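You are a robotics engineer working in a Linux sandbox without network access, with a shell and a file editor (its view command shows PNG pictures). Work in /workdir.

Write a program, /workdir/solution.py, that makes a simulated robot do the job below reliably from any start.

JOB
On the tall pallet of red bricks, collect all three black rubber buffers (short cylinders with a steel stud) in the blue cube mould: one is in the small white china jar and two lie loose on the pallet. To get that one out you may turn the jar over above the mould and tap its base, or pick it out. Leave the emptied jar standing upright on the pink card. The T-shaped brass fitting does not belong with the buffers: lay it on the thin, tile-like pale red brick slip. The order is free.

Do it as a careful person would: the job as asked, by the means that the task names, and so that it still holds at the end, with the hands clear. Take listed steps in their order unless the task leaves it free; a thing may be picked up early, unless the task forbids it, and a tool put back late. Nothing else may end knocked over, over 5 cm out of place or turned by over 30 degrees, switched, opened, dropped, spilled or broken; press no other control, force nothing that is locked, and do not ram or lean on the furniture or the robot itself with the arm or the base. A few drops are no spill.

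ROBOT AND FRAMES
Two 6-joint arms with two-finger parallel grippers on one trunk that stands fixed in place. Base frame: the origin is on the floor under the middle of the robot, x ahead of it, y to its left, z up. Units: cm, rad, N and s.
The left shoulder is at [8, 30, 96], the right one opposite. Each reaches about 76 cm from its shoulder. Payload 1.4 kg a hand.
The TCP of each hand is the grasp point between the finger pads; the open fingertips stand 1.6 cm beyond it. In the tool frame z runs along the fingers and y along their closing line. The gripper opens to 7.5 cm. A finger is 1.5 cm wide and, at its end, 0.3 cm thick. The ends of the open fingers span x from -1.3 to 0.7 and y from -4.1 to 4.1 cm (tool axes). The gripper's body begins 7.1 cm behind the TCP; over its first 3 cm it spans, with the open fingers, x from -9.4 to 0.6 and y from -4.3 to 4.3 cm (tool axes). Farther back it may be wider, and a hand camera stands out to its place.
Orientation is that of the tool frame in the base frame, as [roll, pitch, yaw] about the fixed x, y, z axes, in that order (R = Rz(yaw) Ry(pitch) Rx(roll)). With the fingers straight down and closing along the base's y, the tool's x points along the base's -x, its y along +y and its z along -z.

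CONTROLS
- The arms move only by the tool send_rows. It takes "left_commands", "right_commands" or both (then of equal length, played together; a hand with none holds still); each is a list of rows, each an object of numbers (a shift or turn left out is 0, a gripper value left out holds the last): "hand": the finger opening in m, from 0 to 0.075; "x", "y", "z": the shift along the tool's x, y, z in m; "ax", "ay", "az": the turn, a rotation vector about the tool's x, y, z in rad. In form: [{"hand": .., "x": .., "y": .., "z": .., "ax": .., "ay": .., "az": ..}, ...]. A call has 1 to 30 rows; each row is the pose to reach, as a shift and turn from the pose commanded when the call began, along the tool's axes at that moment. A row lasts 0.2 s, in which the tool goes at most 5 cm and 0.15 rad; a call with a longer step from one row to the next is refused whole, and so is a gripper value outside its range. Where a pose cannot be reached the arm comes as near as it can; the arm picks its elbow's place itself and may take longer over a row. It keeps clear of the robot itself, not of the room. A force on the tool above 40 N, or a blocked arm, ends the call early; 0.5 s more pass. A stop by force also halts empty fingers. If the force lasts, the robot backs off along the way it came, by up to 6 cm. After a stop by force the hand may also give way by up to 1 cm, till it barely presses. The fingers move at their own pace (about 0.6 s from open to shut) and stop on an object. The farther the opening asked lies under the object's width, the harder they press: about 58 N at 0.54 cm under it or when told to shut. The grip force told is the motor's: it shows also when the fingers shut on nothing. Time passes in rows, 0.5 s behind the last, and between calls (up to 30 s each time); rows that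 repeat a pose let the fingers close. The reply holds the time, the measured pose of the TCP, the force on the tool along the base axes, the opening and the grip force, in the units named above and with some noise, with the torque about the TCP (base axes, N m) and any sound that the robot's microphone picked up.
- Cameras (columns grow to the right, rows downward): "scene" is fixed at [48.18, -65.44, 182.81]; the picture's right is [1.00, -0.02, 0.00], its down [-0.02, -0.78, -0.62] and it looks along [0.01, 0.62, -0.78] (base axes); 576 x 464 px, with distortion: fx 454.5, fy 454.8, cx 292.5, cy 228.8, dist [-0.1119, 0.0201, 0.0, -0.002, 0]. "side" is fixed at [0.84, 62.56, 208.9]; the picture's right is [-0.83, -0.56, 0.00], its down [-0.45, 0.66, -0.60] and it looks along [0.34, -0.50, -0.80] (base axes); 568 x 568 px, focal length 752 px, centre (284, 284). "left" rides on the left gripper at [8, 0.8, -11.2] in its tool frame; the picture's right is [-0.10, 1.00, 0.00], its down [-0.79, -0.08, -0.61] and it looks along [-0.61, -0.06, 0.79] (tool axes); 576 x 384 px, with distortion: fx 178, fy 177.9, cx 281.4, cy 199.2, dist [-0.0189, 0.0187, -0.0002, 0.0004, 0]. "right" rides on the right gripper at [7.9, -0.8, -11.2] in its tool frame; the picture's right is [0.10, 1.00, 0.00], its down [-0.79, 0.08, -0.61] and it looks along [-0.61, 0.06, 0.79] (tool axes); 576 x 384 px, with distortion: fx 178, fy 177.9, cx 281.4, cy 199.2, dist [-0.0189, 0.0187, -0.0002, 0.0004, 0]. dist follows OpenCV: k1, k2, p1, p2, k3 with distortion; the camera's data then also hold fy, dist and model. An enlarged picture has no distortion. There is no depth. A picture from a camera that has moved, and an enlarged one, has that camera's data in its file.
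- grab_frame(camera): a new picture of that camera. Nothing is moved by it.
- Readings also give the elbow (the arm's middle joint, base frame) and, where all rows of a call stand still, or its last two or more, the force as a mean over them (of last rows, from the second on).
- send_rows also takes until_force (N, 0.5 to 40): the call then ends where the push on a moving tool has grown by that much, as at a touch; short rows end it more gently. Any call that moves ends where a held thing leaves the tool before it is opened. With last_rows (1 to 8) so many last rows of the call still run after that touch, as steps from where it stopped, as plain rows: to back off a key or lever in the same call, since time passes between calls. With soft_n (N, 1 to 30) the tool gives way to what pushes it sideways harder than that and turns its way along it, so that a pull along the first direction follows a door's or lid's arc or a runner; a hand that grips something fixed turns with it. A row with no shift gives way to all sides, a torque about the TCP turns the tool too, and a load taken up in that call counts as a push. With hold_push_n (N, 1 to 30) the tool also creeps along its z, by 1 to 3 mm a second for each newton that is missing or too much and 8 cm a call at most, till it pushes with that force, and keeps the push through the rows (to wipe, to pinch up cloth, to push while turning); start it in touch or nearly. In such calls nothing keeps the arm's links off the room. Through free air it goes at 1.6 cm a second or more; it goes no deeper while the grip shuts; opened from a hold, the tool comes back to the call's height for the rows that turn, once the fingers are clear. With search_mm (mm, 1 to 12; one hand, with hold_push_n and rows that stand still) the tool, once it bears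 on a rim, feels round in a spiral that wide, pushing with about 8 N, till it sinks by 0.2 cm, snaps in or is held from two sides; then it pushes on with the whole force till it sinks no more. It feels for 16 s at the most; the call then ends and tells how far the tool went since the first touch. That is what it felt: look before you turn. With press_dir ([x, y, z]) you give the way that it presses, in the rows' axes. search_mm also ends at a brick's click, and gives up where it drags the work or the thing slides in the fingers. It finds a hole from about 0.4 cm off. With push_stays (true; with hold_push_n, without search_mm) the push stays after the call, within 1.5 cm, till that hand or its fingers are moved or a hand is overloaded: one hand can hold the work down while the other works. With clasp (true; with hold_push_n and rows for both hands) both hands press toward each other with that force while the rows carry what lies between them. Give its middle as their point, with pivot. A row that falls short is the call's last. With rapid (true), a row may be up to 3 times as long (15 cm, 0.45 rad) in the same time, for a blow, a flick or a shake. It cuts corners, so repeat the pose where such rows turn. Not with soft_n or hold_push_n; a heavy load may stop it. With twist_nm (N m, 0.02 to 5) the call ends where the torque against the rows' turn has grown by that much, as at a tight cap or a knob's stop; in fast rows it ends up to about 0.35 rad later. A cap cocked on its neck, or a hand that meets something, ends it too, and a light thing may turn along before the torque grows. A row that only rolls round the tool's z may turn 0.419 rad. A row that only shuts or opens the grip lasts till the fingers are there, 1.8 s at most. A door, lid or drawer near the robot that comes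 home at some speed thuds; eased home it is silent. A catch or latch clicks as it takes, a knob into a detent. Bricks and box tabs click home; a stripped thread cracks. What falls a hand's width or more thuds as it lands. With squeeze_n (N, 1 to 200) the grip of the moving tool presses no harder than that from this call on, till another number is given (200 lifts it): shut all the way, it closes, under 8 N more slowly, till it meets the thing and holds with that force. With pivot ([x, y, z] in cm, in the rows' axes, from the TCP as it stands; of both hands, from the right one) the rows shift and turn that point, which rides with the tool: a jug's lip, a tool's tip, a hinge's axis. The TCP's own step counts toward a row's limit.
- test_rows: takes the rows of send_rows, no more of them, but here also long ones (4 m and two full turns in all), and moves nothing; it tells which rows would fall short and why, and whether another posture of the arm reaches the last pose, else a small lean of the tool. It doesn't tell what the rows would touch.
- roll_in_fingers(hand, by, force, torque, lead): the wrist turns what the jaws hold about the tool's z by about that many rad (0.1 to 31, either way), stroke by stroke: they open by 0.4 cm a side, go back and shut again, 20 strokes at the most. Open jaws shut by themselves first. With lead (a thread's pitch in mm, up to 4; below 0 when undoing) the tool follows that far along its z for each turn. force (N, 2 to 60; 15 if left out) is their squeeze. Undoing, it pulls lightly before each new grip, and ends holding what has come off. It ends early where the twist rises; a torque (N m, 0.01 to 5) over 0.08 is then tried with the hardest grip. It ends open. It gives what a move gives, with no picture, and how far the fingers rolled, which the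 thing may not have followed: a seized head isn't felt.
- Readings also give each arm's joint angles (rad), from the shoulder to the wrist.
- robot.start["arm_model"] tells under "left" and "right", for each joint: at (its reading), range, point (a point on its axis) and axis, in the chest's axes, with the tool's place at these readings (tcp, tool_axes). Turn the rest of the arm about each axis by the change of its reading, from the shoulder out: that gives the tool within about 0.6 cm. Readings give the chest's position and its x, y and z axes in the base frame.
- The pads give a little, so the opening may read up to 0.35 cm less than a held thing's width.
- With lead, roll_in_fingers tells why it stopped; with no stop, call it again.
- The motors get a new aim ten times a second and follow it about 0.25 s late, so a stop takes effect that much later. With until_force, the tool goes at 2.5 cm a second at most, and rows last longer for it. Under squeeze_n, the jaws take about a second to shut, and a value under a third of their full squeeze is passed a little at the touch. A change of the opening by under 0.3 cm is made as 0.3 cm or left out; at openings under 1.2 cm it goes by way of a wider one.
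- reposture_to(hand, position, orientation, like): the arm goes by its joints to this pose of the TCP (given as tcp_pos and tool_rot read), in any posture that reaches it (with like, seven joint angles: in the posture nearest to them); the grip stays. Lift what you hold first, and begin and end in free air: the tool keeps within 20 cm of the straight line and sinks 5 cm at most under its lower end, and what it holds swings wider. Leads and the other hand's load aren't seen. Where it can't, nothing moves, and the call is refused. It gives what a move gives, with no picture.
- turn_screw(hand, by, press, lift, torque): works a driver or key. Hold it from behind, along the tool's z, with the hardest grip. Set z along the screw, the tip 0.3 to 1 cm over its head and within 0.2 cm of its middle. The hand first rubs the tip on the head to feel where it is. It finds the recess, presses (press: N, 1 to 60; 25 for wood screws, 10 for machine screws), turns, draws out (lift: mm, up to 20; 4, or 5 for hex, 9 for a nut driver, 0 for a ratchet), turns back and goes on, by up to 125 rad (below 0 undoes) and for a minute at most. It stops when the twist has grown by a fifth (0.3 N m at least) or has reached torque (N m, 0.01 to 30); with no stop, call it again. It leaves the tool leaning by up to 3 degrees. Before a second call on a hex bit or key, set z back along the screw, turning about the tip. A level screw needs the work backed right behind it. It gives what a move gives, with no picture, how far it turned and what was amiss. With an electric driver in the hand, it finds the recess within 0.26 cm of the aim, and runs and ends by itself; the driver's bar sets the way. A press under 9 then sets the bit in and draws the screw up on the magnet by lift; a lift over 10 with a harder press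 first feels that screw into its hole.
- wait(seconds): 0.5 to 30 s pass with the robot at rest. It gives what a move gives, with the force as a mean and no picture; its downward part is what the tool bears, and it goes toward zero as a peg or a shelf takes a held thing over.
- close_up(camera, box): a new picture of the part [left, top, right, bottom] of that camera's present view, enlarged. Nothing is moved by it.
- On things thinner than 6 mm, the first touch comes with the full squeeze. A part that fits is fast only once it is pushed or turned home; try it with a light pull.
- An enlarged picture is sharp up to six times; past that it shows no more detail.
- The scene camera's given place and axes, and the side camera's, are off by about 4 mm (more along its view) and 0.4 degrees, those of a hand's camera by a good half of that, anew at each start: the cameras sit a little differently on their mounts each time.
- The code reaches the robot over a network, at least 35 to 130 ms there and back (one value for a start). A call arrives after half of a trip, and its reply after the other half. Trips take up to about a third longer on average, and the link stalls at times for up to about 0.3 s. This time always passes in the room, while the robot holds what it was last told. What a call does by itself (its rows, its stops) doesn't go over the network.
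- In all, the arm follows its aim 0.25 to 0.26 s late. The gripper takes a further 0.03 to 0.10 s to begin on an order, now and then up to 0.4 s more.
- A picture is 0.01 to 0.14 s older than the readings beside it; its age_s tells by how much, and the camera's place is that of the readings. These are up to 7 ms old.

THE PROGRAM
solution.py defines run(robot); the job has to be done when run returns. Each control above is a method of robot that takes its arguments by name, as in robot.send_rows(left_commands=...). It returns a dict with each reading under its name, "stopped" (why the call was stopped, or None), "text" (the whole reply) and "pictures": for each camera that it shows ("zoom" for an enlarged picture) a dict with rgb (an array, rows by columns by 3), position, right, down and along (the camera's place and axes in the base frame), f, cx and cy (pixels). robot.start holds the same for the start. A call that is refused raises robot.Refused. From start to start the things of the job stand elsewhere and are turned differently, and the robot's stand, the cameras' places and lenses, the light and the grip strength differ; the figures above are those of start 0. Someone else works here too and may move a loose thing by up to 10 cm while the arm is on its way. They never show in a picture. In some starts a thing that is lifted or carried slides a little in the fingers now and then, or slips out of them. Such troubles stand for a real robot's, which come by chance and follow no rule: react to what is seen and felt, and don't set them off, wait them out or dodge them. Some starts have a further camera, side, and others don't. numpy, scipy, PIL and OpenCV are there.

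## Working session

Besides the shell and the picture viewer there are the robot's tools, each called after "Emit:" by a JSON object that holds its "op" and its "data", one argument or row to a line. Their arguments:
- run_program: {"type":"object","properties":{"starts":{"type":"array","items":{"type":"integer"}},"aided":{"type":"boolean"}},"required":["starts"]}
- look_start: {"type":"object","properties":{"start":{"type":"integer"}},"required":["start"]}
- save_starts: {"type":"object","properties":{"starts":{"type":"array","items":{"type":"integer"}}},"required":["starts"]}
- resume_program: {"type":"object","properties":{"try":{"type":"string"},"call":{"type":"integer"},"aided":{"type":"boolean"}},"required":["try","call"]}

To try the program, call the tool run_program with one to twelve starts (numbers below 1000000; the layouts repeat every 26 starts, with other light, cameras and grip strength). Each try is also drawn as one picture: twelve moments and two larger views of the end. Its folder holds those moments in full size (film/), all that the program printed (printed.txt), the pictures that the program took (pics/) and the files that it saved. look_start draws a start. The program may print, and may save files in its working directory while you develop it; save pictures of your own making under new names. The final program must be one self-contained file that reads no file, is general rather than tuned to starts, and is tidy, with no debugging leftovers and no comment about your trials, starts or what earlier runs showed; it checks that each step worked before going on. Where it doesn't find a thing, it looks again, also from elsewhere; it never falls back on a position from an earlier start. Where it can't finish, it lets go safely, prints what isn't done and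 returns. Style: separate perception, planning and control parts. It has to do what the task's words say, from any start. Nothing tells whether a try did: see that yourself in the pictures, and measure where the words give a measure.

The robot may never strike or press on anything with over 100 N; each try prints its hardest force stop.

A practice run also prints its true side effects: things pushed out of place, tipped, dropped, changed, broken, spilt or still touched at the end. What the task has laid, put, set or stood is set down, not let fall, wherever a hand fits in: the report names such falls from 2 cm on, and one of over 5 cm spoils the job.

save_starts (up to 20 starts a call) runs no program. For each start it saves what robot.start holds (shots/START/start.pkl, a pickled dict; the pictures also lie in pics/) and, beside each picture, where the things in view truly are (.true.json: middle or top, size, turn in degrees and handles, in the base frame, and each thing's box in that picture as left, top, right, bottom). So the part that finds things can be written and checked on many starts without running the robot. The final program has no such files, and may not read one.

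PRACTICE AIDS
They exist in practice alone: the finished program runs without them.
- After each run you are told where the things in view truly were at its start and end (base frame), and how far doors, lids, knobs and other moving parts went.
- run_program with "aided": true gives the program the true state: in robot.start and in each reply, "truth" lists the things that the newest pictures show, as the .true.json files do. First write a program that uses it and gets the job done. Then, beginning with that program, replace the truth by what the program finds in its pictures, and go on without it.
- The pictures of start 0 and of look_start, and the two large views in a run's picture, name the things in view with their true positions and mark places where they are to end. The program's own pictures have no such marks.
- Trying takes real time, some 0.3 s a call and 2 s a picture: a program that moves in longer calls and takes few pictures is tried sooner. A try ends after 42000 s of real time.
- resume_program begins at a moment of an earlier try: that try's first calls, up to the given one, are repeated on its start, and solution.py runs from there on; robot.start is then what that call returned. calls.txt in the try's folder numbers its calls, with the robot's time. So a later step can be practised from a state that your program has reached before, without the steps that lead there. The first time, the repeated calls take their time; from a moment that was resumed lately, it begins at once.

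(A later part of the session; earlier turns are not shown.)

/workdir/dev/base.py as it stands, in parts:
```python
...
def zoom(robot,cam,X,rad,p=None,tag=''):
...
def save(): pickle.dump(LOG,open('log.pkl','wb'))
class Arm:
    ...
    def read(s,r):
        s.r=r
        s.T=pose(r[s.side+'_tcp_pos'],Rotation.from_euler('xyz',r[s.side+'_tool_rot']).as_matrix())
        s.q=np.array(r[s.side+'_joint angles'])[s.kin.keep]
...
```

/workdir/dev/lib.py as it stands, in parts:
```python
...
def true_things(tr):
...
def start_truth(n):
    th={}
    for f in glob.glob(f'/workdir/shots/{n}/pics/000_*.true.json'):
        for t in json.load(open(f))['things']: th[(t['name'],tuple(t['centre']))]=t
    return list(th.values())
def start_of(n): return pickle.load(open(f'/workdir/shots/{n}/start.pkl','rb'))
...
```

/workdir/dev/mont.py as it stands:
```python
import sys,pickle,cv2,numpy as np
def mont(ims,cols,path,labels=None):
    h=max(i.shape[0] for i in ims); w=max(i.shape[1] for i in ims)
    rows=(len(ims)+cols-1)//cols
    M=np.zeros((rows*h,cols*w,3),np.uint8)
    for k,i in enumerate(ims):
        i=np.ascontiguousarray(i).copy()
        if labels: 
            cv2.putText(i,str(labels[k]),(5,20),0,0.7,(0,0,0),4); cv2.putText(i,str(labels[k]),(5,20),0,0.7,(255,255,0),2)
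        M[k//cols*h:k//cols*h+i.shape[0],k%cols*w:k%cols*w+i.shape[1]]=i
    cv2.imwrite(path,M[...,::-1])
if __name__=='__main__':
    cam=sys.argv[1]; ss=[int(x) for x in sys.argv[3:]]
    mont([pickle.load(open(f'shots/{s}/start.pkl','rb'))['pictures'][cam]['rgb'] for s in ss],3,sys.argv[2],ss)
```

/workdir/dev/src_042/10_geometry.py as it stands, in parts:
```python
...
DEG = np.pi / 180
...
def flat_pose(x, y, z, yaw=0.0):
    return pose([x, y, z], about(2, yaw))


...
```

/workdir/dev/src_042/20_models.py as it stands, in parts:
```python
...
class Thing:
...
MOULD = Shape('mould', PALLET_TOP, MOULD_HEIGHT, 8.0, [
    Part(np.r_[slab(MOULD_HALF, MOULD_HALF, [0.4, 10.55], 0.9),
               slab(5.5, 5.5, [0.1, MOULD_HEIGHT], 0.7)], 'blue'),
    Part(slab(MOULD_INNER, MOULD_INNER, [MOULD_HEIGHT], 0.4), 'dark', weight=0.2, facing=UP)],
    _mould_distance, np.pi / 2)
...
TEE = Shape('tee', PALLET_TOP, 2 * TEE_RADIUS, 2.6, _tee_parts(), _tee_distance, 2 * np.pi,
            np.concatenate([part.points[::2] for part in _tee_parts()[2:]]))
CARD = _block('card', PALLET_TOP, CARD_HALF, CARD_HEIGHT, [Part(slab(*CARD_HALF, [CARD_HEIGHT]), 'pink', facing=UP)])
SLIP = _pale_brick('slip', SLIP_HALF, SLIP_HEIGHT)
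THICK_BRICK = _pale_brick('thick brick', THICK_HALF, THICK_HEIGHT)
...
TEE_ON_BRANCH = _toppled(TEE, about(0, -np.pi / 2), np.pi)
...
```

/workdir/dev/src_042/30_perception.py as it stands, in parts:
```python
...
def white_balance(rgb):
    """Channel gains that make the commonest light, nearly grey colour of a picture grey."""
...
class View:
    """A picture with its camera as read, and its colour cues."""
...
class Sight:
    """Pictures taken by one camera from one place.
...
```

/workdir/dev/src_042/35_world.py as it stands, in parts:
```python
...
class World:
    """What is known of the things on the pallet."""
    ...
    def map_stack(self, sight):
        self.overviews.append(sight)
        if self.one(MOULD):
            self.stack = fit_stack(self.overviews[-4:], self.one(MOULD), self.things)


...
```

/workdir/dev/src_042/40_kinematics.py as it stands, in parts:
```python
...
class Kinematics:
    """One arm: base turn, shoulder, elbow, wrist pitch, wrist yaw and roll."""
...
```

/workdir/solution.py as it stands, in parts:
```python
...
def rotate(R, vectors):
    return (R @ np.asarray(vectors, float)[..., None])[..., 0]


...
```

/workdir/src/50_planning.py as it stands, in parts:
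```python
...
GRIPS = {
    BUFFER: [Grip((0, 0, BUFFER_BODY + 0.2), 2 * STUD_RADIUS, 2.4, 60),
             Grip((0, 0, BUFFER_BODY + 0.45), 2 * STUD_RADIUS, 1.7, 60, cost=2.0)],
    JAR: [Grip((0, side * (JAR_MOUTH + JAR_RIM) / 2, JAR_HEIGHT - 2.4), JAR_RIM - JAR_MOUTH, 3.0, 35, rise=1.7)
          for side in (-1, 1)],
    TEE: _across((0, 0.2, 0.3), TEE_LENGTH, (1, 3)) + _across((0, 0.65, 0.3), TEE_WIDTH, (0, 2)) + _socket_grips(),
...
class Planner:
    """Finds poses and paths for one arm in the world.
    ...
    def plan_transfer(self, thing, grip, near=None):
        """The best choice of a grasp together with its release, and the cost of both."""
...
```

Emit:
{"op": "run_program", "data": {
  "starts": [260,261,262,263,264,265,266,267,268,269,270,271]
}}

```text
start 260: the program ran to its end; ended at 411 s after 147 calls; force stops 0; side effects: none; picture: runs/042_start260/film.png
truly, at the start (base frame, cm): rubber buffer middle [51.8, -15.0, 97.7], turned 89.0 degrees; empty cube mould middle [50.7, -2.2, 99.9], turned -88.0 degrees; rubber buffer middle [50.0, 21.1, 96.9], turned -165.0 degrees; rubber buffer middle [58.2, 23.4, 96.9], turned -40.0 degrees; sugar bowl middle [51.8, -15.0, 97.7], turned 89.0 degrees; index card middle [51.3, -29.7, 94.6], turned 78.0 degrees; brass tee middle [49.7, 12.6, 95.5], turned 179.0 degrees; brick slip middle [72.1, -7.0, 106.6], turned 150.0 degrees; facing brick middle [70.7, -31.0, 100.0], turned 178.0 degrees; facing brick middle [70.8, -24.5, 100.1], turned 178.0 degrees; facing brick middle [70.9, -37.7, 100.1], turned 178.0 degrees; facing brick middle [70.3, -44.2, 100.1], turned 178.0 degrees; facing brick middle [71.2, -17.9, 100.1], turned 179.0 degrees
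truly, at the end (base frame, cm): rubber buffer middle [53.1, -0.1, 97.7], turned 87.0 degrees; empty cube mould middle [50.7, -2.2, 99.9], turned -88.0 degrees; rubber buffer middle [53.3, -5.0, 97.7], turned -167.0 degrees; rubber buffer middle [51.9, -2.8, 100.7], turned -51.0 degrees; sugar bowl middle [51.2, -29.5, 98.0], turned 93.0 degrees; index card middle [51.3, -29.7, 94.6], turned 78.0 degrees; brass tee middle [67.3, -6.0, 108.5], turned 175.0 degrees; brick slip middle [72.1, -7.0, 106.6], turned 150.0 degrees; facing brick middle [71.1, -24.0, 108.5], turned -180.0 degrees; facing brick middle [70.7, -31.0, 100.0], turned 178.0 degrees; facing brick middle [70.9, -37.7, 100.1], turned 178.0 degrees; facing brick middle [70.3, -44.2, 100.1], turned 178.0 degrees; facing brick middle [70.8, -24.5, 100.1], turned 178.0 degrees; facing brick middle [70.4, -50.9, 100.1], turned 178.0 degrees; facing brick middle [71.2, -17.9, 100.1], turned 179.0 degrees
pick: it has been moved
transfer: the buffer is not in its place
Done.

start 261: the program ran to its end; ended at 602 s after 186 calls; force stops 0; side effects: brass tee tipped; brass tee was dropped, not set down; picture: runs/042_start261/film.png
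truly, at the start (base frame, cm): rubber buffer middle [52.1, -16.8, 97.7], turned 86.0 degrees; empty cube mould middle [51.9, -0.6, 99.9], turned -18.0 degrees; rubber buffer middle [59.1, 22.4, 96.9], turned -83.0 degrees; rubber buffer middle [73.0, 19.3, 96.9], turned -92.0 degrees; sugar bowl middle [52.1, -16.8, 97.7], turned 86.0 degrees; index card middle [49.9, -32.0, 94.6], turned 130.0 degrees; brass tee middle [49.9, 11.4, 95.5], turned 166.0 degrees; brick slip middle [72.7, -9.7, 106.6], turned 148.0 degrees; facing brick middle [70.3, -33.7, 100.0], turned 176.0 degrees; facing brick middle [70.7, -27.2, 100.1], turned 176.0 degrees; facing brick middle [70.1, -40.3, 100.1], turned 176.0 degrees; facing brick middle [71.4, -20.5, 100.1], turned 176.0 degrees; facing brick middle [69.4, -46.8, 100.1], turned 176.0 degrees
truly, at the end (base frame, cm): rubber buffer middle [55.3, 1.3, 97.7], turned 68.0 degrees; empty cube mould middle [51.9, -0.6, 99.9], turned -18.0 degrees; rubber buffer middle [53.7, -4.3, 97.7], turned -102.0 degrees; rubber buffer middle [50.6, -0.6, 97.7], turned -97.0 degrees; sugar bowl middle [49.8, -32.1, 98.0], turned 59.0 degrees; index card middle [49.9, -32.0, 94.6], turned 130.0 degrees; brass tee middle [48.5, 8.0, 96.4], turned 167.0 degrees; brick slip middle [72.7, -9.7, 106.6], turned 148.0 degrees; facing brick middle [71.0, -26.6, 108.5], turned 178.0 degrees; facing brick middle [70.3, -33.7, 100.0], turned 176.0 degrees; facing brick middle [70.1, -40.3, 100.1], turned 176.0 degrees; facing brick middle [70.7, -27.2, 100.1], turned 176.0 degrees; facing brick middle [69.4, -46.8, 100.1], turned 176.0 degrees
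pick: it slipped out of the fingers
transfer: the tee is not in its place
transfer: no hand gets at the tee
transfer: no hand gets at the tee
pick: it has been moved
transfer: the tee is not in its place
pick: it has been moved
transfer: the tee is not in its place
pick: it has been moved
transfer: the tee is not in its place
pick: it has been moved
transfer: the tee is not in its place
Not done: tee not in its place

start 262: the program ran to its end; ended at 415 s after 147 calls; force stops 0; side effects: none; picture: runs/042_start262/film.png
truly, at the start (base frame, cm): rubber buffer middle [51.1, -14.0, 97.7], turned 91.0 degrees; empty cube mould middle [50.3, 0.9, 99.9], turned 91.0 degrees; rubber buffer middle [49.4, 22.9, 96.9], turned 91.0 degrees; rubber buffer middle [57.6, 20.6, 96.9], turned 91.0 degrees; sugar bowl middle [51.1, -14.0, 97.7], turned 91.0 degrees; index card middle [51.3, -27.0, 94.6], turned 91.0 degrees; brass tee middle [49.9, 13.9, 95.5], turned 91.0 degrees; brick slip middle [70.9, -5.2, 106.6], turned 153.0 degrees; facing brick middle [70.6, -29.3, 100.0], turned -179.0 degrees; facing brick middle [70.4, -22.8, 100.1], turned -179.0 degrees; facing brick middle [71.0, -35.9, 100.1], turned -179.0 degrees; facing brick middle [70.8, -42.5, 100.1], turned -179.0 degrees; facing brick middle [70.6, -16.1, 100.1], turned -179.0 degrees
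truly, at the end (base frame, cm): rubber buffer middle [52.9, 3.2, 97.7], turned 75.0 degrees; empty cube mould middle [50.3, 1.0, 99.9], turned 91.0 degrees; rubber buffer middle [52.2, -2.0, 97.7], turned 88.0 degrees; rubber buffer middle [51.0, 0.8, 100.7], turned 70.0 degrees; sugar bowl middle [51.2, -27.1, 98.0], turned 63.0 degrees; index card middle [51.3, -27.0, 94.6], turned 91.0 degrees; brass tee middle [68.2, -5.0, 108.5], turned -158.0 degrees; brick slip middle [70.9, -5.2, 106.6], turned 153.0 degrees; facing brick middle [70.7, -22.2, 108.5], turned -177.0 degrees; facing brick middle [70.6, -29.3, 100.0], turned -179.0 degrees; facing brick middle [71.0, -35.9, 100.1], turned -179.0 degrees; facing brick middle [70.8, -42.5, 100.1], turned -179.0 degrees; facing brick middle [70.4, -22.8, 100.1], turned -179.0 degrees
pick: it has been moved
transfer: the buffer is not in its place
Done.

start 263: the program ran to its end; ended at 369 s after 136 calls; force stops 0; side effects: none; picture: runs/042_start263/film.png
truly, at the start (base frame, cm): rubber buffer middle [51.0, -16.0, 97.7], turned 89.0 degrees; empty cube mould middle [50.8, -1.0, 99.9], turned 89.0 degrees; rubber buffer middle [50.6, 21.0, 96.9], turned 89.0 degrees; rubber buffer middle [58.7, 18.4, 96.9], turned 89.0 degrees; sugar bowl middle [51.0, -16.0, 97.7], turned 89.0 degrees; index card middle [50.8, -29.0, 94.6], turned 89.0 degrees; brass tee middle [50.8, 12.0, 95.5], turned 89.0 degrees; brick slip middle [71.2, -7.8, 106.6], turned 151.0 degrees; facing brick middle [70.0, -31.9, 100.0], turned 179.0 degrees; facing brick middle [70.1, -25.4, 100.1], turned 179.0 degrees; facing brick middle [70.2, -38.5, 100.1], turned 179.0 degrees; facing brick middle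 [70.4, -18.7, 100.1], turned 179.0 degrees; facing brick middle [69.7, -45.1, 100.1], turned 179.0 degrees; facing brick middle [70.4, -24.8, 108.5], turned -179.0 degrees; facing brick middle [70.3, -12.1, 100.1], turned 179.0 degrees
truly, at the end (base frame, cm): rubber buffer middle [53.3, 0.9, 97.7], turned 78.0 degrees; empty cube mould middle [50.8, -1.0, 99.9], turned 89.0 degrees; rubber buffer middle [53.5, -3.8, 97.7], turned 69.0 degrees; rubber buffer middle [49.4, -2.9, 97.7], turned 90.0 degrees; sugar bowl middle [50.6, -28.9, 98.0], turned 63.0 degrees; index card middle [50.8, -29.0, 94.6], turned 89.0 degrees; brass tee middle [65.9, -5.3, 108.5], turned 74.0 degrees; brick slip middle [71.2, -7.8, 106.6], turned 151.0 degrees; facing brick middle [70.4, -24.8, 108.5], turned -179.0 degrees; facing brick middle [70.0, -31.9, 100.0], turned 179.0 degrees; facing brick middle [70.2, -38.5, 100.1], turned 179.0 degrees; facing brick middle [70.1, -25.4, 100.1], turned 179.0 degrees; facing brick middle [69.7, -45.1, 100.1], turned 179.0 degrees; facing brick middle [70.4, -18.7, 100.1], turned 179.0 degrees
Done.

start 264: the program ran to its end; ended at 346 s after 136 calls; force stops 0; side effects: none; picture: runs/042_start264/film.png
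truly, at the start (base frame, cm): rubber buffer middle [52.0, -6.8, 97.7], turned 84.0 degrees; empty cube mould middle [51.1, 5.3, 99.9], turned -99.0 degrees; rubber buffer middle [54.2, 32.7, 96.9], turned -156.0 degrees; rubber buffer middle [62.2, 32.6, 96.9], turned 162.0 degrees; sugar bowl middle [52.0, -6.8, 97.7], turned 84.0 degrees; index card middle [49.4, -23.7, 94.6], turned -101.0 degrees; brass tee middle [50.9, 18.9, 95.5], turned 99.0 degrees; brick slip middle [72.8, -0.5, 106.6], turned 146.0 degrees; facing brick middle [68.1, -37.4, 100.1], turned 174.0 degrees; facing brick middle [69.1, -30.9, 100.1], turned 174.0 degrees; facing brick middle [69.5, -24.3, 100.0], turned 174.0 degrees; facing brick middle [67.6, -44.1, 100.1], turned 174.0 degrees; facing brick middle [70.1, -17.8, 100.1], turned 174.0 degrees; facing brick middle [66.8, -50.6, 100.1], turned 174.0 degrees
truly, at the end (base frame, cm): rubber buffer middle [54.4, 7.3, 97.7], turned 88.0 degrees; empty cube mould middle [51.1, 5.3, 99.9], turned -99.0 degrees; rubber buffer middle [53.3, 1.9, 97.7], turned -176.0 degrees; rubber buffer middle [50.2, 6.3, 97.3], turned -141.0 degrees; sugar bowl middle [49.4, -23.6, 98.0], turned 99.0 degrees; index card middle [49.4, -23.7, 94.6], turned -101.0 degrees; brass tee middle [67.5, 1.2, 108.5], turned 173.0 degrees; brick slip middle [72.8, -0.5, 106.6], turned 146.0 degrees; facing brick middle [68.1, -37.4, 100.1], turned 174.0 degrees; facing brick middle [67.6, -44.1, 100.1], turned 174.0 degrees; facing brick middle [69.1, -30.9, 100.1], turned 174.0 degrees; facing brick middle [66.8, -50.6, 100.1], turned 174.0 degrees; facing brick middle [69.5, -24.3, 100.0], turned 174.0 degrees; facing brick middle [70.5, -17.3, 108.5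], turned 176.0 degrees; facing brick middle [66.3, -57.2, 100.1], turned 174.0 degrees
Done.

start 265: the program ran to its end; ended at 430 s after 151 calls; force stops 0; side effects: none; picture: runs/042_start265/film.png
truly, at the start (base frame, cm): rubber buffer middle [51.5, -5.4, 97.7], turned 94.0 degrees; empty cube mould middle [50.1, 9.6, 99.9], turned 94.0 degrees; rubber buffer middle [44.8, 26.2, 96.9], turned 179.0 degrees; rubber buffer middle [53.8, 26.7, 96.9], turned 177.0 degrees; sugar bowl middle [51.5, -5.4, 97.7], turned 94.0 degrees; index card middle [51.3, -23.2, 94.6], turned -37.0 degrees; brass tee middle [49.9, 20.1, 95.5], turned -113.0 degrees; brick slip middle [70.9, 4.4, 106.6], turned 155.0 degrees; facing brick middle [69.5, 19.9, 100.0], turned -176.0 degrees; facing brick middle [72.4, -26.3, 100.1], turned -177.0 degrees; facing brick middle [72.5, -32.8, 100.1], turned -177.0 degrees; facing brick middle [71.7, -19.7, 100.0], turned -176.0 degrees; facing brick middle [69.6, 13.2, 100.0], turned -176.0 degrees
truly, at the end (base frame, cm): rubber buffer middle [53.0, 7.1, 97.7], turned 129.0 degrees; empty cube mould middle [50.1, 9.5, 99.9], turned 94.0 degrees; rubber buffer middle [52.6, 11.9, 97.7], turned -176.0 degrees; rubber buffer middle [48.8, 9.1, 97.7], turned -172.0 degrees; sugar bowl middle [51.5, -23.1, 98.0], turned 58.0 degrees; index card middle [51.3, -23.2, 94.6], turned -37.0 degrees; brass tee middle [67.6, 5.9, 108.5], turned -98.0 degrees; brick slip middle [70.9, 4.4, 106.6], turned 155.0 degrees; facing brick middle [69.5, 19.9, 100.0], turned -176.0 degrees; facing brick middle [72.5, -32.8, 100.1], turned -177.0 degrees; facing brick middle [72.4, -26.3, 100.1], turned -177.0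 degrees
pick: it has been moved
transfer: the buffer is not in its place
Done.

start 266: the program ran to its end; ended at 366 s after 136 calls; force stops 0; side effects: none; picture: runs/042_start266/film.png
truly, at the start (base frame, cm): rubber buffer middle [54.2, -9.6, 97.7], turned 93.0 degrees; empty cube mould middle [52.8, 5.3, 99.9], turned 93.0 degrees; rubber buffer middle [50.0, 25.8, 96.9], turned -66.0 degrees; rubber buffer middle [58.6, 31.1, 96.9], turned 104.0 degrees; sugar bowl middle [54.2, -9.6, 97.7], turned 93.0 degrees; index card middle [54.4, -28.2, 94.6], turned 61.0 degrees; brass tee middle [54.9, 18.2, 95.5], turned -124.0 degrees; brick slip middle [73.7, 0.1, 106.6], turned 155.0 degrees
truly, at the end (base frame, cm): rubber buffer middle [55.6, 8.3, 97.7], turned 92.0 degrees; empty cube mould middle [52.8, 5.4, 99.9], turned 94.0 degrees; rubber buffer middle [54.8, 2.8, 97.7], turned -122.0 degrees; rubber buffer middle [50.6, 6.8, 97.3], turned 57.0 degrees; sugar bowl middle [54.3, -28.1, 98.0], turned 67.0 degrees; index card middle [54.4, -28.2, 94.6], turned 61.0 degrees; brass tee middle [69.5, 1.5, 108.5], turned -100.0 degrees; brick slip middle [73.7, 0.1, 106.6], turned 155.0 degrees
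Done.

start 267: the program ran to its end; ended at 369 s after 142 calls; force stops 0; side effects: none; picture: runs/042_start267/film.png
truly, at the start (base frame, cm): rubber buffer middle [52.8, -9.5, 97.7], turned 90.0 degrees; empty cube mould middle [52.4, 5.5, 99.9], turned 90.0 degrees; rubber buffer middle [52.0, 27.5, 96.9], turned 90.0 degrees; rubber buffer middle [60.1, 25.0, 96.9], turned 90.0 degrees; sugar bowl middle [52.8, -9.5, 97.7], turned 90.0 degrees; index card middle [52.7, -22.5, 94.6], turned 90.0 degrees; brass tee middle [52.3, 18.5, 95.5], turned 90.0 degrees; brick slip middle [72.8, -1.1, 106.6], turned 151.0 degrees; facing brick middle [71.9, -25.2, 100.0], turned 180.0 degrees; facing brick middle [72.2, -31.8, 100.1], turned 179.0 degrees; facing brick middle [71.8, -38.4, 100.1], turned 180.0 degrees; facing brick middle [71.9, -18.6, 100.1], turned 179.0 degrees
truly, at the end (base frame, cm): rubber buffer middle [55.1, 8.4, 97.7], turned 92.0 degrees; empty cube mould middle [52.4, 5.5, 99.9], turned 90.0 degrees; rubber buffer middle [54.7, 3.2, 97.7], turned 19.0 degrees; rubber buffer middle [50.2, 5.9, 97.7], turned 90.0 degrees; sugar bowl middle [52.6, -22.6, 98.0], turned 56.0 degrees; index card middle [52.7, -22.5, 94.6], turned 90.0 degrees; brass tee middle [68.1, 1.1, 108.5], turned 75.0 degrees; brick slip middle [72.8, -1.1, 106.6], turned 151.0 degrees; facing brick middle [71.8, -38.4, 100.1], turned 180.0 degrees; facing brick middle [72.2, -31.8, 100.1], turned 179.0 degrees; facing brick middle [72.2, -18.1, 108.5], turned -179.0 degrees; facing brick middle [71.9, -25.2, 100.0], turned 180.0 degrees; facing brick middle [72.1, -45.0, 100.1], turned 179.0 degrees
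Done.

start 268: the program ran to its end; ended at 438 s after 156 calls; force stops 0; side effects: none; picture: runs/042_start268/film.png
truly, at the start (base frame, cm): rubber buffer middle [49.3, -11.4, 97.7], turned 94.0 degrees; empty cube mould middle [46.9, 5.7, 99.9], turned 9.0 degrees; rubber buffer middle [44.7, 26.7, 96.9], turned 91.0 degrees; rubber buffer middle [52.2, 25.9, 96.9], turned -72.0 degrees; sugar bowl middle [49.3, -11.4, 97.7], turned 94.0 degrees; index card middle [48.7, -25.0, 94.6], turned -66.0 degrees; brass tee middle [45.5, 17.7, 95.5], turned 101.0 degrees; brick slip middle [68.6, -1.5, 106.6], turned 156.0 degrees; facing brick middle [67.1, 14.0, 100.0], turned -176.0 degrees; facing brick middle [69.6, -25.5, 100.0], turned -176.0 degrees; facing brick middle [70.5, -32.1, 100.1], turned -176.0 degrees; facing brick middle [69.1, -19.0, 100.1], turned -176.0 degrees; facing brick middle [67.2, 7.3, 100.0], turned -176.0 degrees; facing brick middle [70.6, -38.7, 100.1], turned -176.0 degrees; facing brick middle [68.9, -12.4, 100.1], turned -176.0 degrees
truly, at the end (base frame, cm): rubber buffer middle [49.0, 8.4, 97.7], turned 91.0 degrees; empty cube mould middle [46.9, 5.7, 99.9], turned 9.0 degrees; rubber buffer middle [49.3, 3.4, 97.7], turned 82.0 degrees; rubber buffer middle [44.9, 5.3, 97.7], turned -66.0 degrees; sugar bowl middle [48.6, -24.8, 98.0], turned 69.0 degrees; index card middle [48.7, -25.0, 94.6], turned -66.0 degrees; brass tee middle [67.0, -2.3, 108.5], turned -168.0 degrees; brick slip middle [68.6, -1.5, 106.6], turned 156.0 degrees; facing brick middle [69.4, -18.5, 108.5], turned -174.0 degrees; facing brick middle [70.5, -32.1, 100.1], turned -176.0 degrees; facing brick middle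 [69.6, -25.5, 100.0], turned -176.0 degrees; facing brick middle [70.6, -38.7, 100.1], turned -176.0 degrees; facing brick middle [69.1, -19.0, 100.1], turned -176.0 degrees; facing brick middle [71.3, -45.3, 100.1], turned -176.0 degrees; facing brick middle [67.1, 14.0, 100.0], turned -176.0 degrees
pick: it slipped out of the fingers
transfer: the tee is not in its place
Done.

start 269: the program ran to its end; ended at 405 s after 148 calls; force stops 0; side effects: none; picture: runs/042_start269/film.png
truly, at the start (base frame, cm): rubber buffer middle [52.2, -13.7, 97.7], turned 93.0 degrees; empty cube mould middle [50.9, 1.3, 99.9], turned 93.0 degrees; rubber buffer middle [50.3, 25.4, 96.9], turned 5.0 degrees; rubber buffer middle [68.3, 19.1, 96.9], turned 29.0 degrees; sugar bowl middle [52.2, -13.7, 97.7], turned 93.0 degrees; index card middle [50.4, -31.0, 94.6], turned 88.0 degrees; brass tee middle [53.4, 13.2, 95.5], turned -147.0 degrees; brick slip middle [71.7, -4.2, 106.6], turned 155.0 degrees; facing brick middle [72.2, -28.3, 100.0], turned -177.0 degrees; facing brick middle [71.8, -21.8, 100.1], turned -177.0 degrees; facing brick middle [72.8, -34.9, 100.1], turned -177.0 degrees
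truly, at the end (base frame, cm): rubber buffer middle [53.5, 4.2, 97.7], turned 108.0 degrees; empty cube mould middle [50.9, 1.2, 99.9], turned 93.0 degrees; rubber buffer middle [53.4, -1.2, 97.7], turned 11.0 degrees; rubber buffer middle [49.0, -1.0, 97.7], turned 38.0 degrees; sugar bowl middle [50.3, -31.0, 98.0], turned 64.0 degrees; index card middle [50.4, -31.0, 94.6], turned 88.0 degrees; brass tee middle [69.2, -4.2, 108.5], turned -81.0 degrees; brick slip middle [71.7, -4.1, 106.6], turned 154.0 degrees; facing brick middle [72.1, -21.2, 108.5], turned -175.0 degrees; facing brick middle [72.2, -28.3, 100.0], turned -177.0 degrees; facing brick middle [72.8, -34.9, 100.1], turned -177.0 degrees
pick: it has been moved
transfer: the buffer is not in its place
Done.

start 270: the program ran to its end; ended at 363 s after 144 calls; force stops 0; side effects: none; picture: runs/042_start270/film.png
truly, at the start (base frame, cm): rubber buffer middle [50.9, -6.9, 97.7], turned 89.0 degrees; empty cube mould middle [49.7, 10.1, 99.9], turned -106.0 degrees; rubber buffer middle [50.9, 29.2, 96.9], turned -25.0 degrees; rubber buffer middle [57.6, 30.5, 96.9], turned 153.0 degrees; sugar bowl middle [50.9, -6.9, 97.7], turned 89.0 degrees; index card middle [49.9, -26.0, 94.6], turned 127.0 degrees; brass tee middle [50.1, 21.9, 95.5], turned -124.0 degrees; brick slip middle [71.1, 1.3, 106.6], turned 151.0 degrees; facing brick middle [69.8, -35.9, 100.1], turned 179.0 degrees; facing brick middle [70.2, -29.4, 100.1], turned 179.0 degrees; facing brick middle [70.0, -22.7, 100.0], turned 179.0 degrees; facing brick middle [69.9, -42.6, 100.1], turned 179.0 degrees; facing brick middle [70.0, -16.2, 100.1], turned 179.0 degrees; facing brick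 middle [70.9, 16.9, 100.0], turned 179.0 degrees
truly, at the end (base frame, cm): rubber buffer middle [51.7, 7.4, 97.7], turned 109.0 degrees; empty cube mould middle [49.7, 10.1, 99.9], turned -106.0 degrees; rubber buffer middle [51.2, 12.4, 97.7], turned -25.0 degrees; rubber buffer middle [46.9, 10.5, 98.2], turned 105.0 degrees; sugar bowl middle [49.8, -26.0, 98.0], turned 57.0 degrees; index card middle [49.9, -26.0, 94.6], turned 127.0 degrees; brass tee middle [69.3, 2.2, 108.5], turned -77.0 degrees; brick slip middle [71.1, 1.3, 106.6], turned 151.0 degrees; facing brick middle [69.8, -35.9, 100.1], turned 179.0 degrees; facing brick middle [70.2, -29.4, 100.1], turned 179.0 degrees; facing brick middle [69.9, -42.6, 100.1], turned 179.0 degrees; facing brick middle [70.0, -22.7, 100.0], turned 179.0 degrees; facing brick middle [69.7, -49.2, 100.1], turned 179.0 degrees; facing brick middle [70.3, -15.7, 108.5], turned -179.0 degrees
Done.

start 271: the program ran to its end; ended at 377 s after 136 calls; force stops 0; side effects: none; picture: runs/042_start271/film.png
truly, at the start (base frame, cm): rubber buffer middle [50.3, -12.9, 97.7], turned 95.0 degrees; empty cube mould middle [47.6, -0.1, 99.9], turned 9.0 degrees; rubber buffer middle [45.3, 25.7, 96.9], turned 173.0 degrees; rubber buffer middle [53.4, 25.1, 96.9], turned -130.0 degrees; sugar bowl middle [50.3, -12.9, 97.7], turned 95.0 degrees; index card middle [51.1, -28.7, 94.6], turned -70.0 degrees; brass tee middle [44.6, 15.5, 95.5], turned 113.0 degrees; brick slip middle [69.5, -2.6, 106.6], turned 157.0 degrees; facing brick middle [67.6, 12.8, 100.0], turned -175.0 degrees; facing brick middle [70.9, -26.6, 100.0], turned -175.0 degrees; facing brick middle [70.3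, -20.2, 100.1], turned -175.0 degrees; facing brick middle [71.9, -33.2, 100.1], turned -175.0 degrees; facing brick middle [67.9, 6.2, 100.0], turned -175.0 degrees; facing brick middle [72.1, -39.8, 100.1], turned -175.0 degrees; facing brick middle [69.9, -13.5, 100.1], turned -175.0 degrees
truly, at the end (base frame, cm): rubber buffer middle [49.1, 2.3, 97.7], turned 137.0 degrees; empty cube mould middle [47.6, -0.1, 99.9], turned 9.0 degrees; rubber buffer middle [49.7, -2.7, 97.7], turned 123.0 degrees; rubber buffer middle [48.1, -0.2, 100.7], turned -141.0 degrees; sugar bowl middle [51.3, -28.7, 98.0], turned 93.0 degrees; index card middle [51.1, -28.7, 94.6], turned -70.0 degrees; brass tee middle [66.6, -2.3, 108.5], turned 115.0 degrees; brick slip middle [69.5, -2.6, 106.6], turned 157.0 degrees; facing brick middle [70.5, -19.6, 108.5], turned -173.0 degrees; facing brick middle [70.9, -26.6, 100.0], turned -175.0 degrees; facing brick middle [71.9, -33.2, 100.1], turned -175.0 degrees; facing brick middle [70.3, -20.2, 100.1], turned -175.0 degrees; facing brick middle [72.1, -39.8, 100.1], turned -175.0 degrees
Done.
```

```bash
cd /workdir; cmp solution.py dev/final_042.py && echo same; python - <<'EOF'
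from PIL import Image, ImageDraw
import glob
fs=sorted(glob.glob('runs/042_start261/pics/*zoom.png'))[-8:]
print([f[-12:-9] for f in fs])
W=Image.new('RGB',(330*4,330*2))
for i,f in enumerate(fs):
    im=Image.open(f).convert('RGB'); w,h=im.size; im=im.crop(((w-h)//2,0,(w+h)//2,h)).resize((330,330)).rotate(180); ImageDraw.Draw(im).text((4,4),f[-12:-9],fill=(255,255,0))
    W.paste(im,(330*(i%4),330*(i//4)))
W.save('v/a.png')
EOF
ls runs/042_start261/pics | grep png | tail -42 | sed 's/.png//' | tr '\n' ' '
```

```text
same
['135', '141', '144', '147', '174', '182', '196', '205']
113_left 114_zoom 116_left 117_zoom 123_left 125_left 126_zoom 129_left 130_zoom 134_left 135_zoom 138_left 140_left 141_zoom 143_left 144_zoom 146_left 147_zoom 154_scene 156_left 159_right 162_scene 164_left 167_right 171_left 173_left 174_zoom 178_right 181_right 182_zoom 184_scene 186_left 189_right 193_left 195_left 196_zoom 201_right 204_right 205_zoom 207_scene 209_left 212_right 
```

View /workdir/v/a.png

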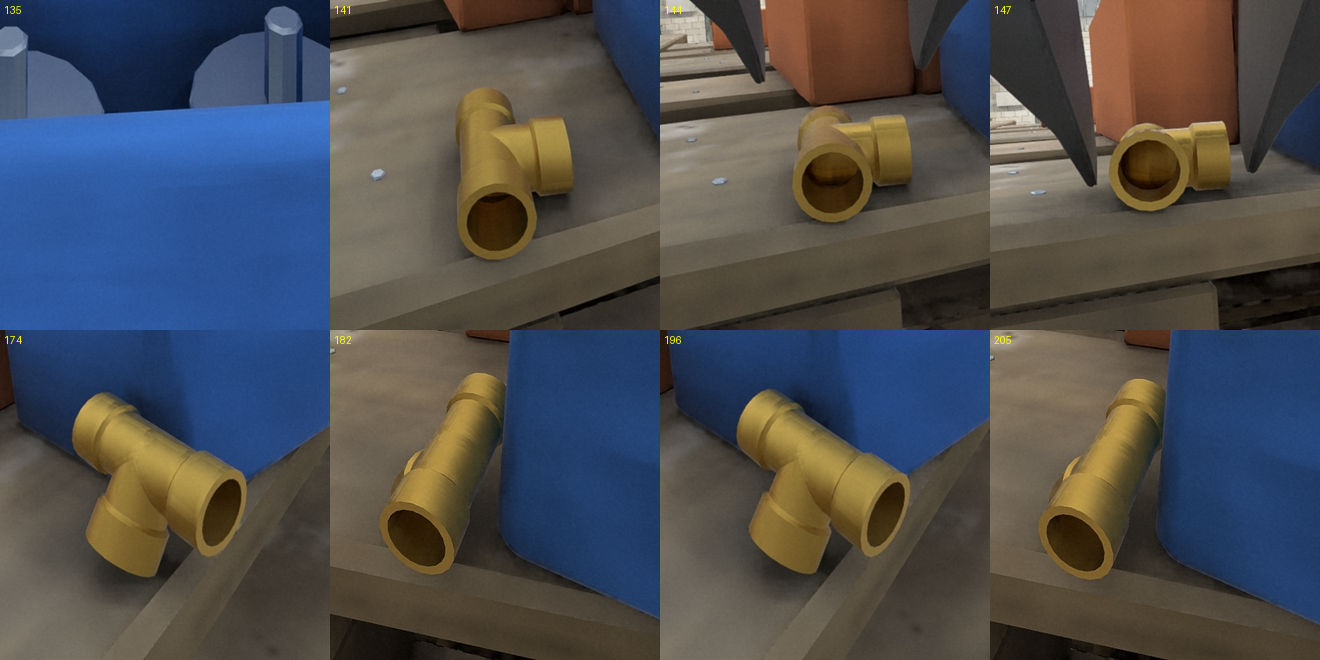

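```bash
cd /workdir && cat > dev/h3.py <<'EOF'
exec(open('/workdir/dev/lib.py').read())
n=261%26
st=start_of(n); W=World(); W.things=[t for t in true_things(start_truth(n)) if t.shape in (MOULD,SLIP,THICK_BRICK,CARD)]
print([(t.shape.name,t.place) for t in W.things])
v=View(st['pictures']['scene'],white_balance(st['pictures']['scene']['rgb'])); W.map_stack(Sight([v],v.camera)); print(W.stack.place)
for shape,place,yaw in ((TEE_ON_BRANCH,(48.4,7.6),167),(TEE,(48.4,7.6),-13)):
    t=Thing(shape,flat_pose(*place,94.5,yaw*DEG)); W.things.append(t)
    for side in ('left','right'):
        P=Planner(Kinematics(st['arm_model'][side],np.array(st['chest position'])),lambda T:T,W)
        print(side,shape is TEE,[round(float(P.plan_transfer(t,g)[1]),1) for g in GRIPS[shape]])
    W.things.remove(t)
EOF
python dev/h3.py; head -30 dev/r2.py
```

```text
[('mould', array([51.9, -0.6, 94.5])), ('card', array([ 49.9, -32. ,  94.5])), ('slip', array([ 72.7,  -9.7, 105.7]))]
[60.68 10.94 94.5 ]
left False [36.2, 2146.3, 37.1, 2147.5, 4266.3, 41.3, 4267.5, 40.2]
right False [3006.1, 55.2, 3007.3, 54.6, 3265.6, 40.1, 3266.8, 44.1]
left True [2090.6, 27.4, 2091.8, 29.7, 43.9, 4368.4, 45.9, 4369.6, 4362.0, 4363.2, 34.0, 35.0, 29.7, 31.0]
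right True [53.9, 2908.8, 55.2, 2910.0, 40.7, 3450.3, 46.5, 3451.5, 3753.0, 3754.2, 3540.4, 3541.6, 29.3, 29.4]
exec(open('/workdir/dev/lib.py').read())
say=trace=lambda *a:None
D='/workdir/runs/031_start229/pics/'
def pic(n):
    j=json.load(open(D+n+'.json')); j['rgb']=cv2.imread(D+n+'.png')[...,::-1].copy(); return j
st=start_of(0); MOUNT={s:inverse(tool_of(st,s))@View(st['pictures'][s],1).camera for s in ('left','right')}
class R:
    start=dict(st,pictures={c:pic('000_'+c) for c in ('left','right','scene','side')}); q=[]
    def grab_frame(s,camera): return {'pictures':{camera:pic(s.q.pop(0))}}
    def close_up(s,camera,box): return {'pictures':{'zoom':pic(s.q.pop(0))}}
r=R(); J=Job(r); W=J.world; A={a.side:a for a in J.arms}
def at(*names,w=7.5):
    r.q[:]=names; side=names[0][4:]
    if side in A: A[side].reading=View(pic(names[0]),1).camera@inverse(MOUNT[side]); A[side].opening=w; return A[side]
def show(tag): print(tag,' | '.join('%s %s %.1f/%.2f%s'%([k for k,v in SHAPES.items() if v is t.shape][0],t.place.round(1),t.seen,t.support,'' if t.sure else '?') for t in W.things if t.kind in (BUFFER,JAR)))
def survey(n,anyw):
    s=J.look(at(n)); W.prune(s,W.things); J.take_in(s,anyw); show(n); return s
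at('001_scene'); J.overview('scene')
at('003_left','004_zoom').calibrate_camera(); at('007_right','008_zoom').calibrate_camera()
at('010_scene'); J.overview('scene'); survey('012_left',False); survey('016_right',False)
b=W.contents(W.one(JAR))[0]
for n in (('020_left','021_zoom'),('024_left','025_zoom'),('027_left','028_zoom')): J.look(at(*n,w=1.7),b); show(n[0])
W.things.remove(b); W.note_fall(b,b.middle)
at('003_left'); at('007_right'); at('036_scene'); J.overview('scene',True); show('036')
survey('039_left',True); survey('043_right',True); W.presume(JAR); show('presumed')
at('003_left'); at('007_right'); at('046_scene'); J.overview('scene',True); show('046')
survey('048_left',True); survey('052_right',True)
b=W.contents(W.one(JAR))[0]
for n in (('134_left','135_zoom'),('137_left','138_zoom'),('144_left','145_zoom')): J.look(at(*n,w=1.7),b); show(n[0])
for a,z in (('020_left','021_zoom'),('024_left','025_zoom'),('134_left','135_zoom'),('137_left','138_zoom'),('162_left','163_zoom'),('175_left','176_zoom')):
```

```bash
cd /workdir && cmp solution.py runs/042_start271/solution.py && python -m py_compile solution.py && echo "final file = the one tried"; grep -n "^import\|^from" solution.py; grep -niE "debug|sabot|truth|pickle|open\(|todo|start [0-9]|earlier run" solution.py
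```

```text
final file = the one tried
7:import copy
8:import itertools
9:from dataclasses import dataclass, field, replace
10:from functools import reduce
12:import cv2
13:import numpy as np
14:from scipy.spatial.transform import Rotation
```

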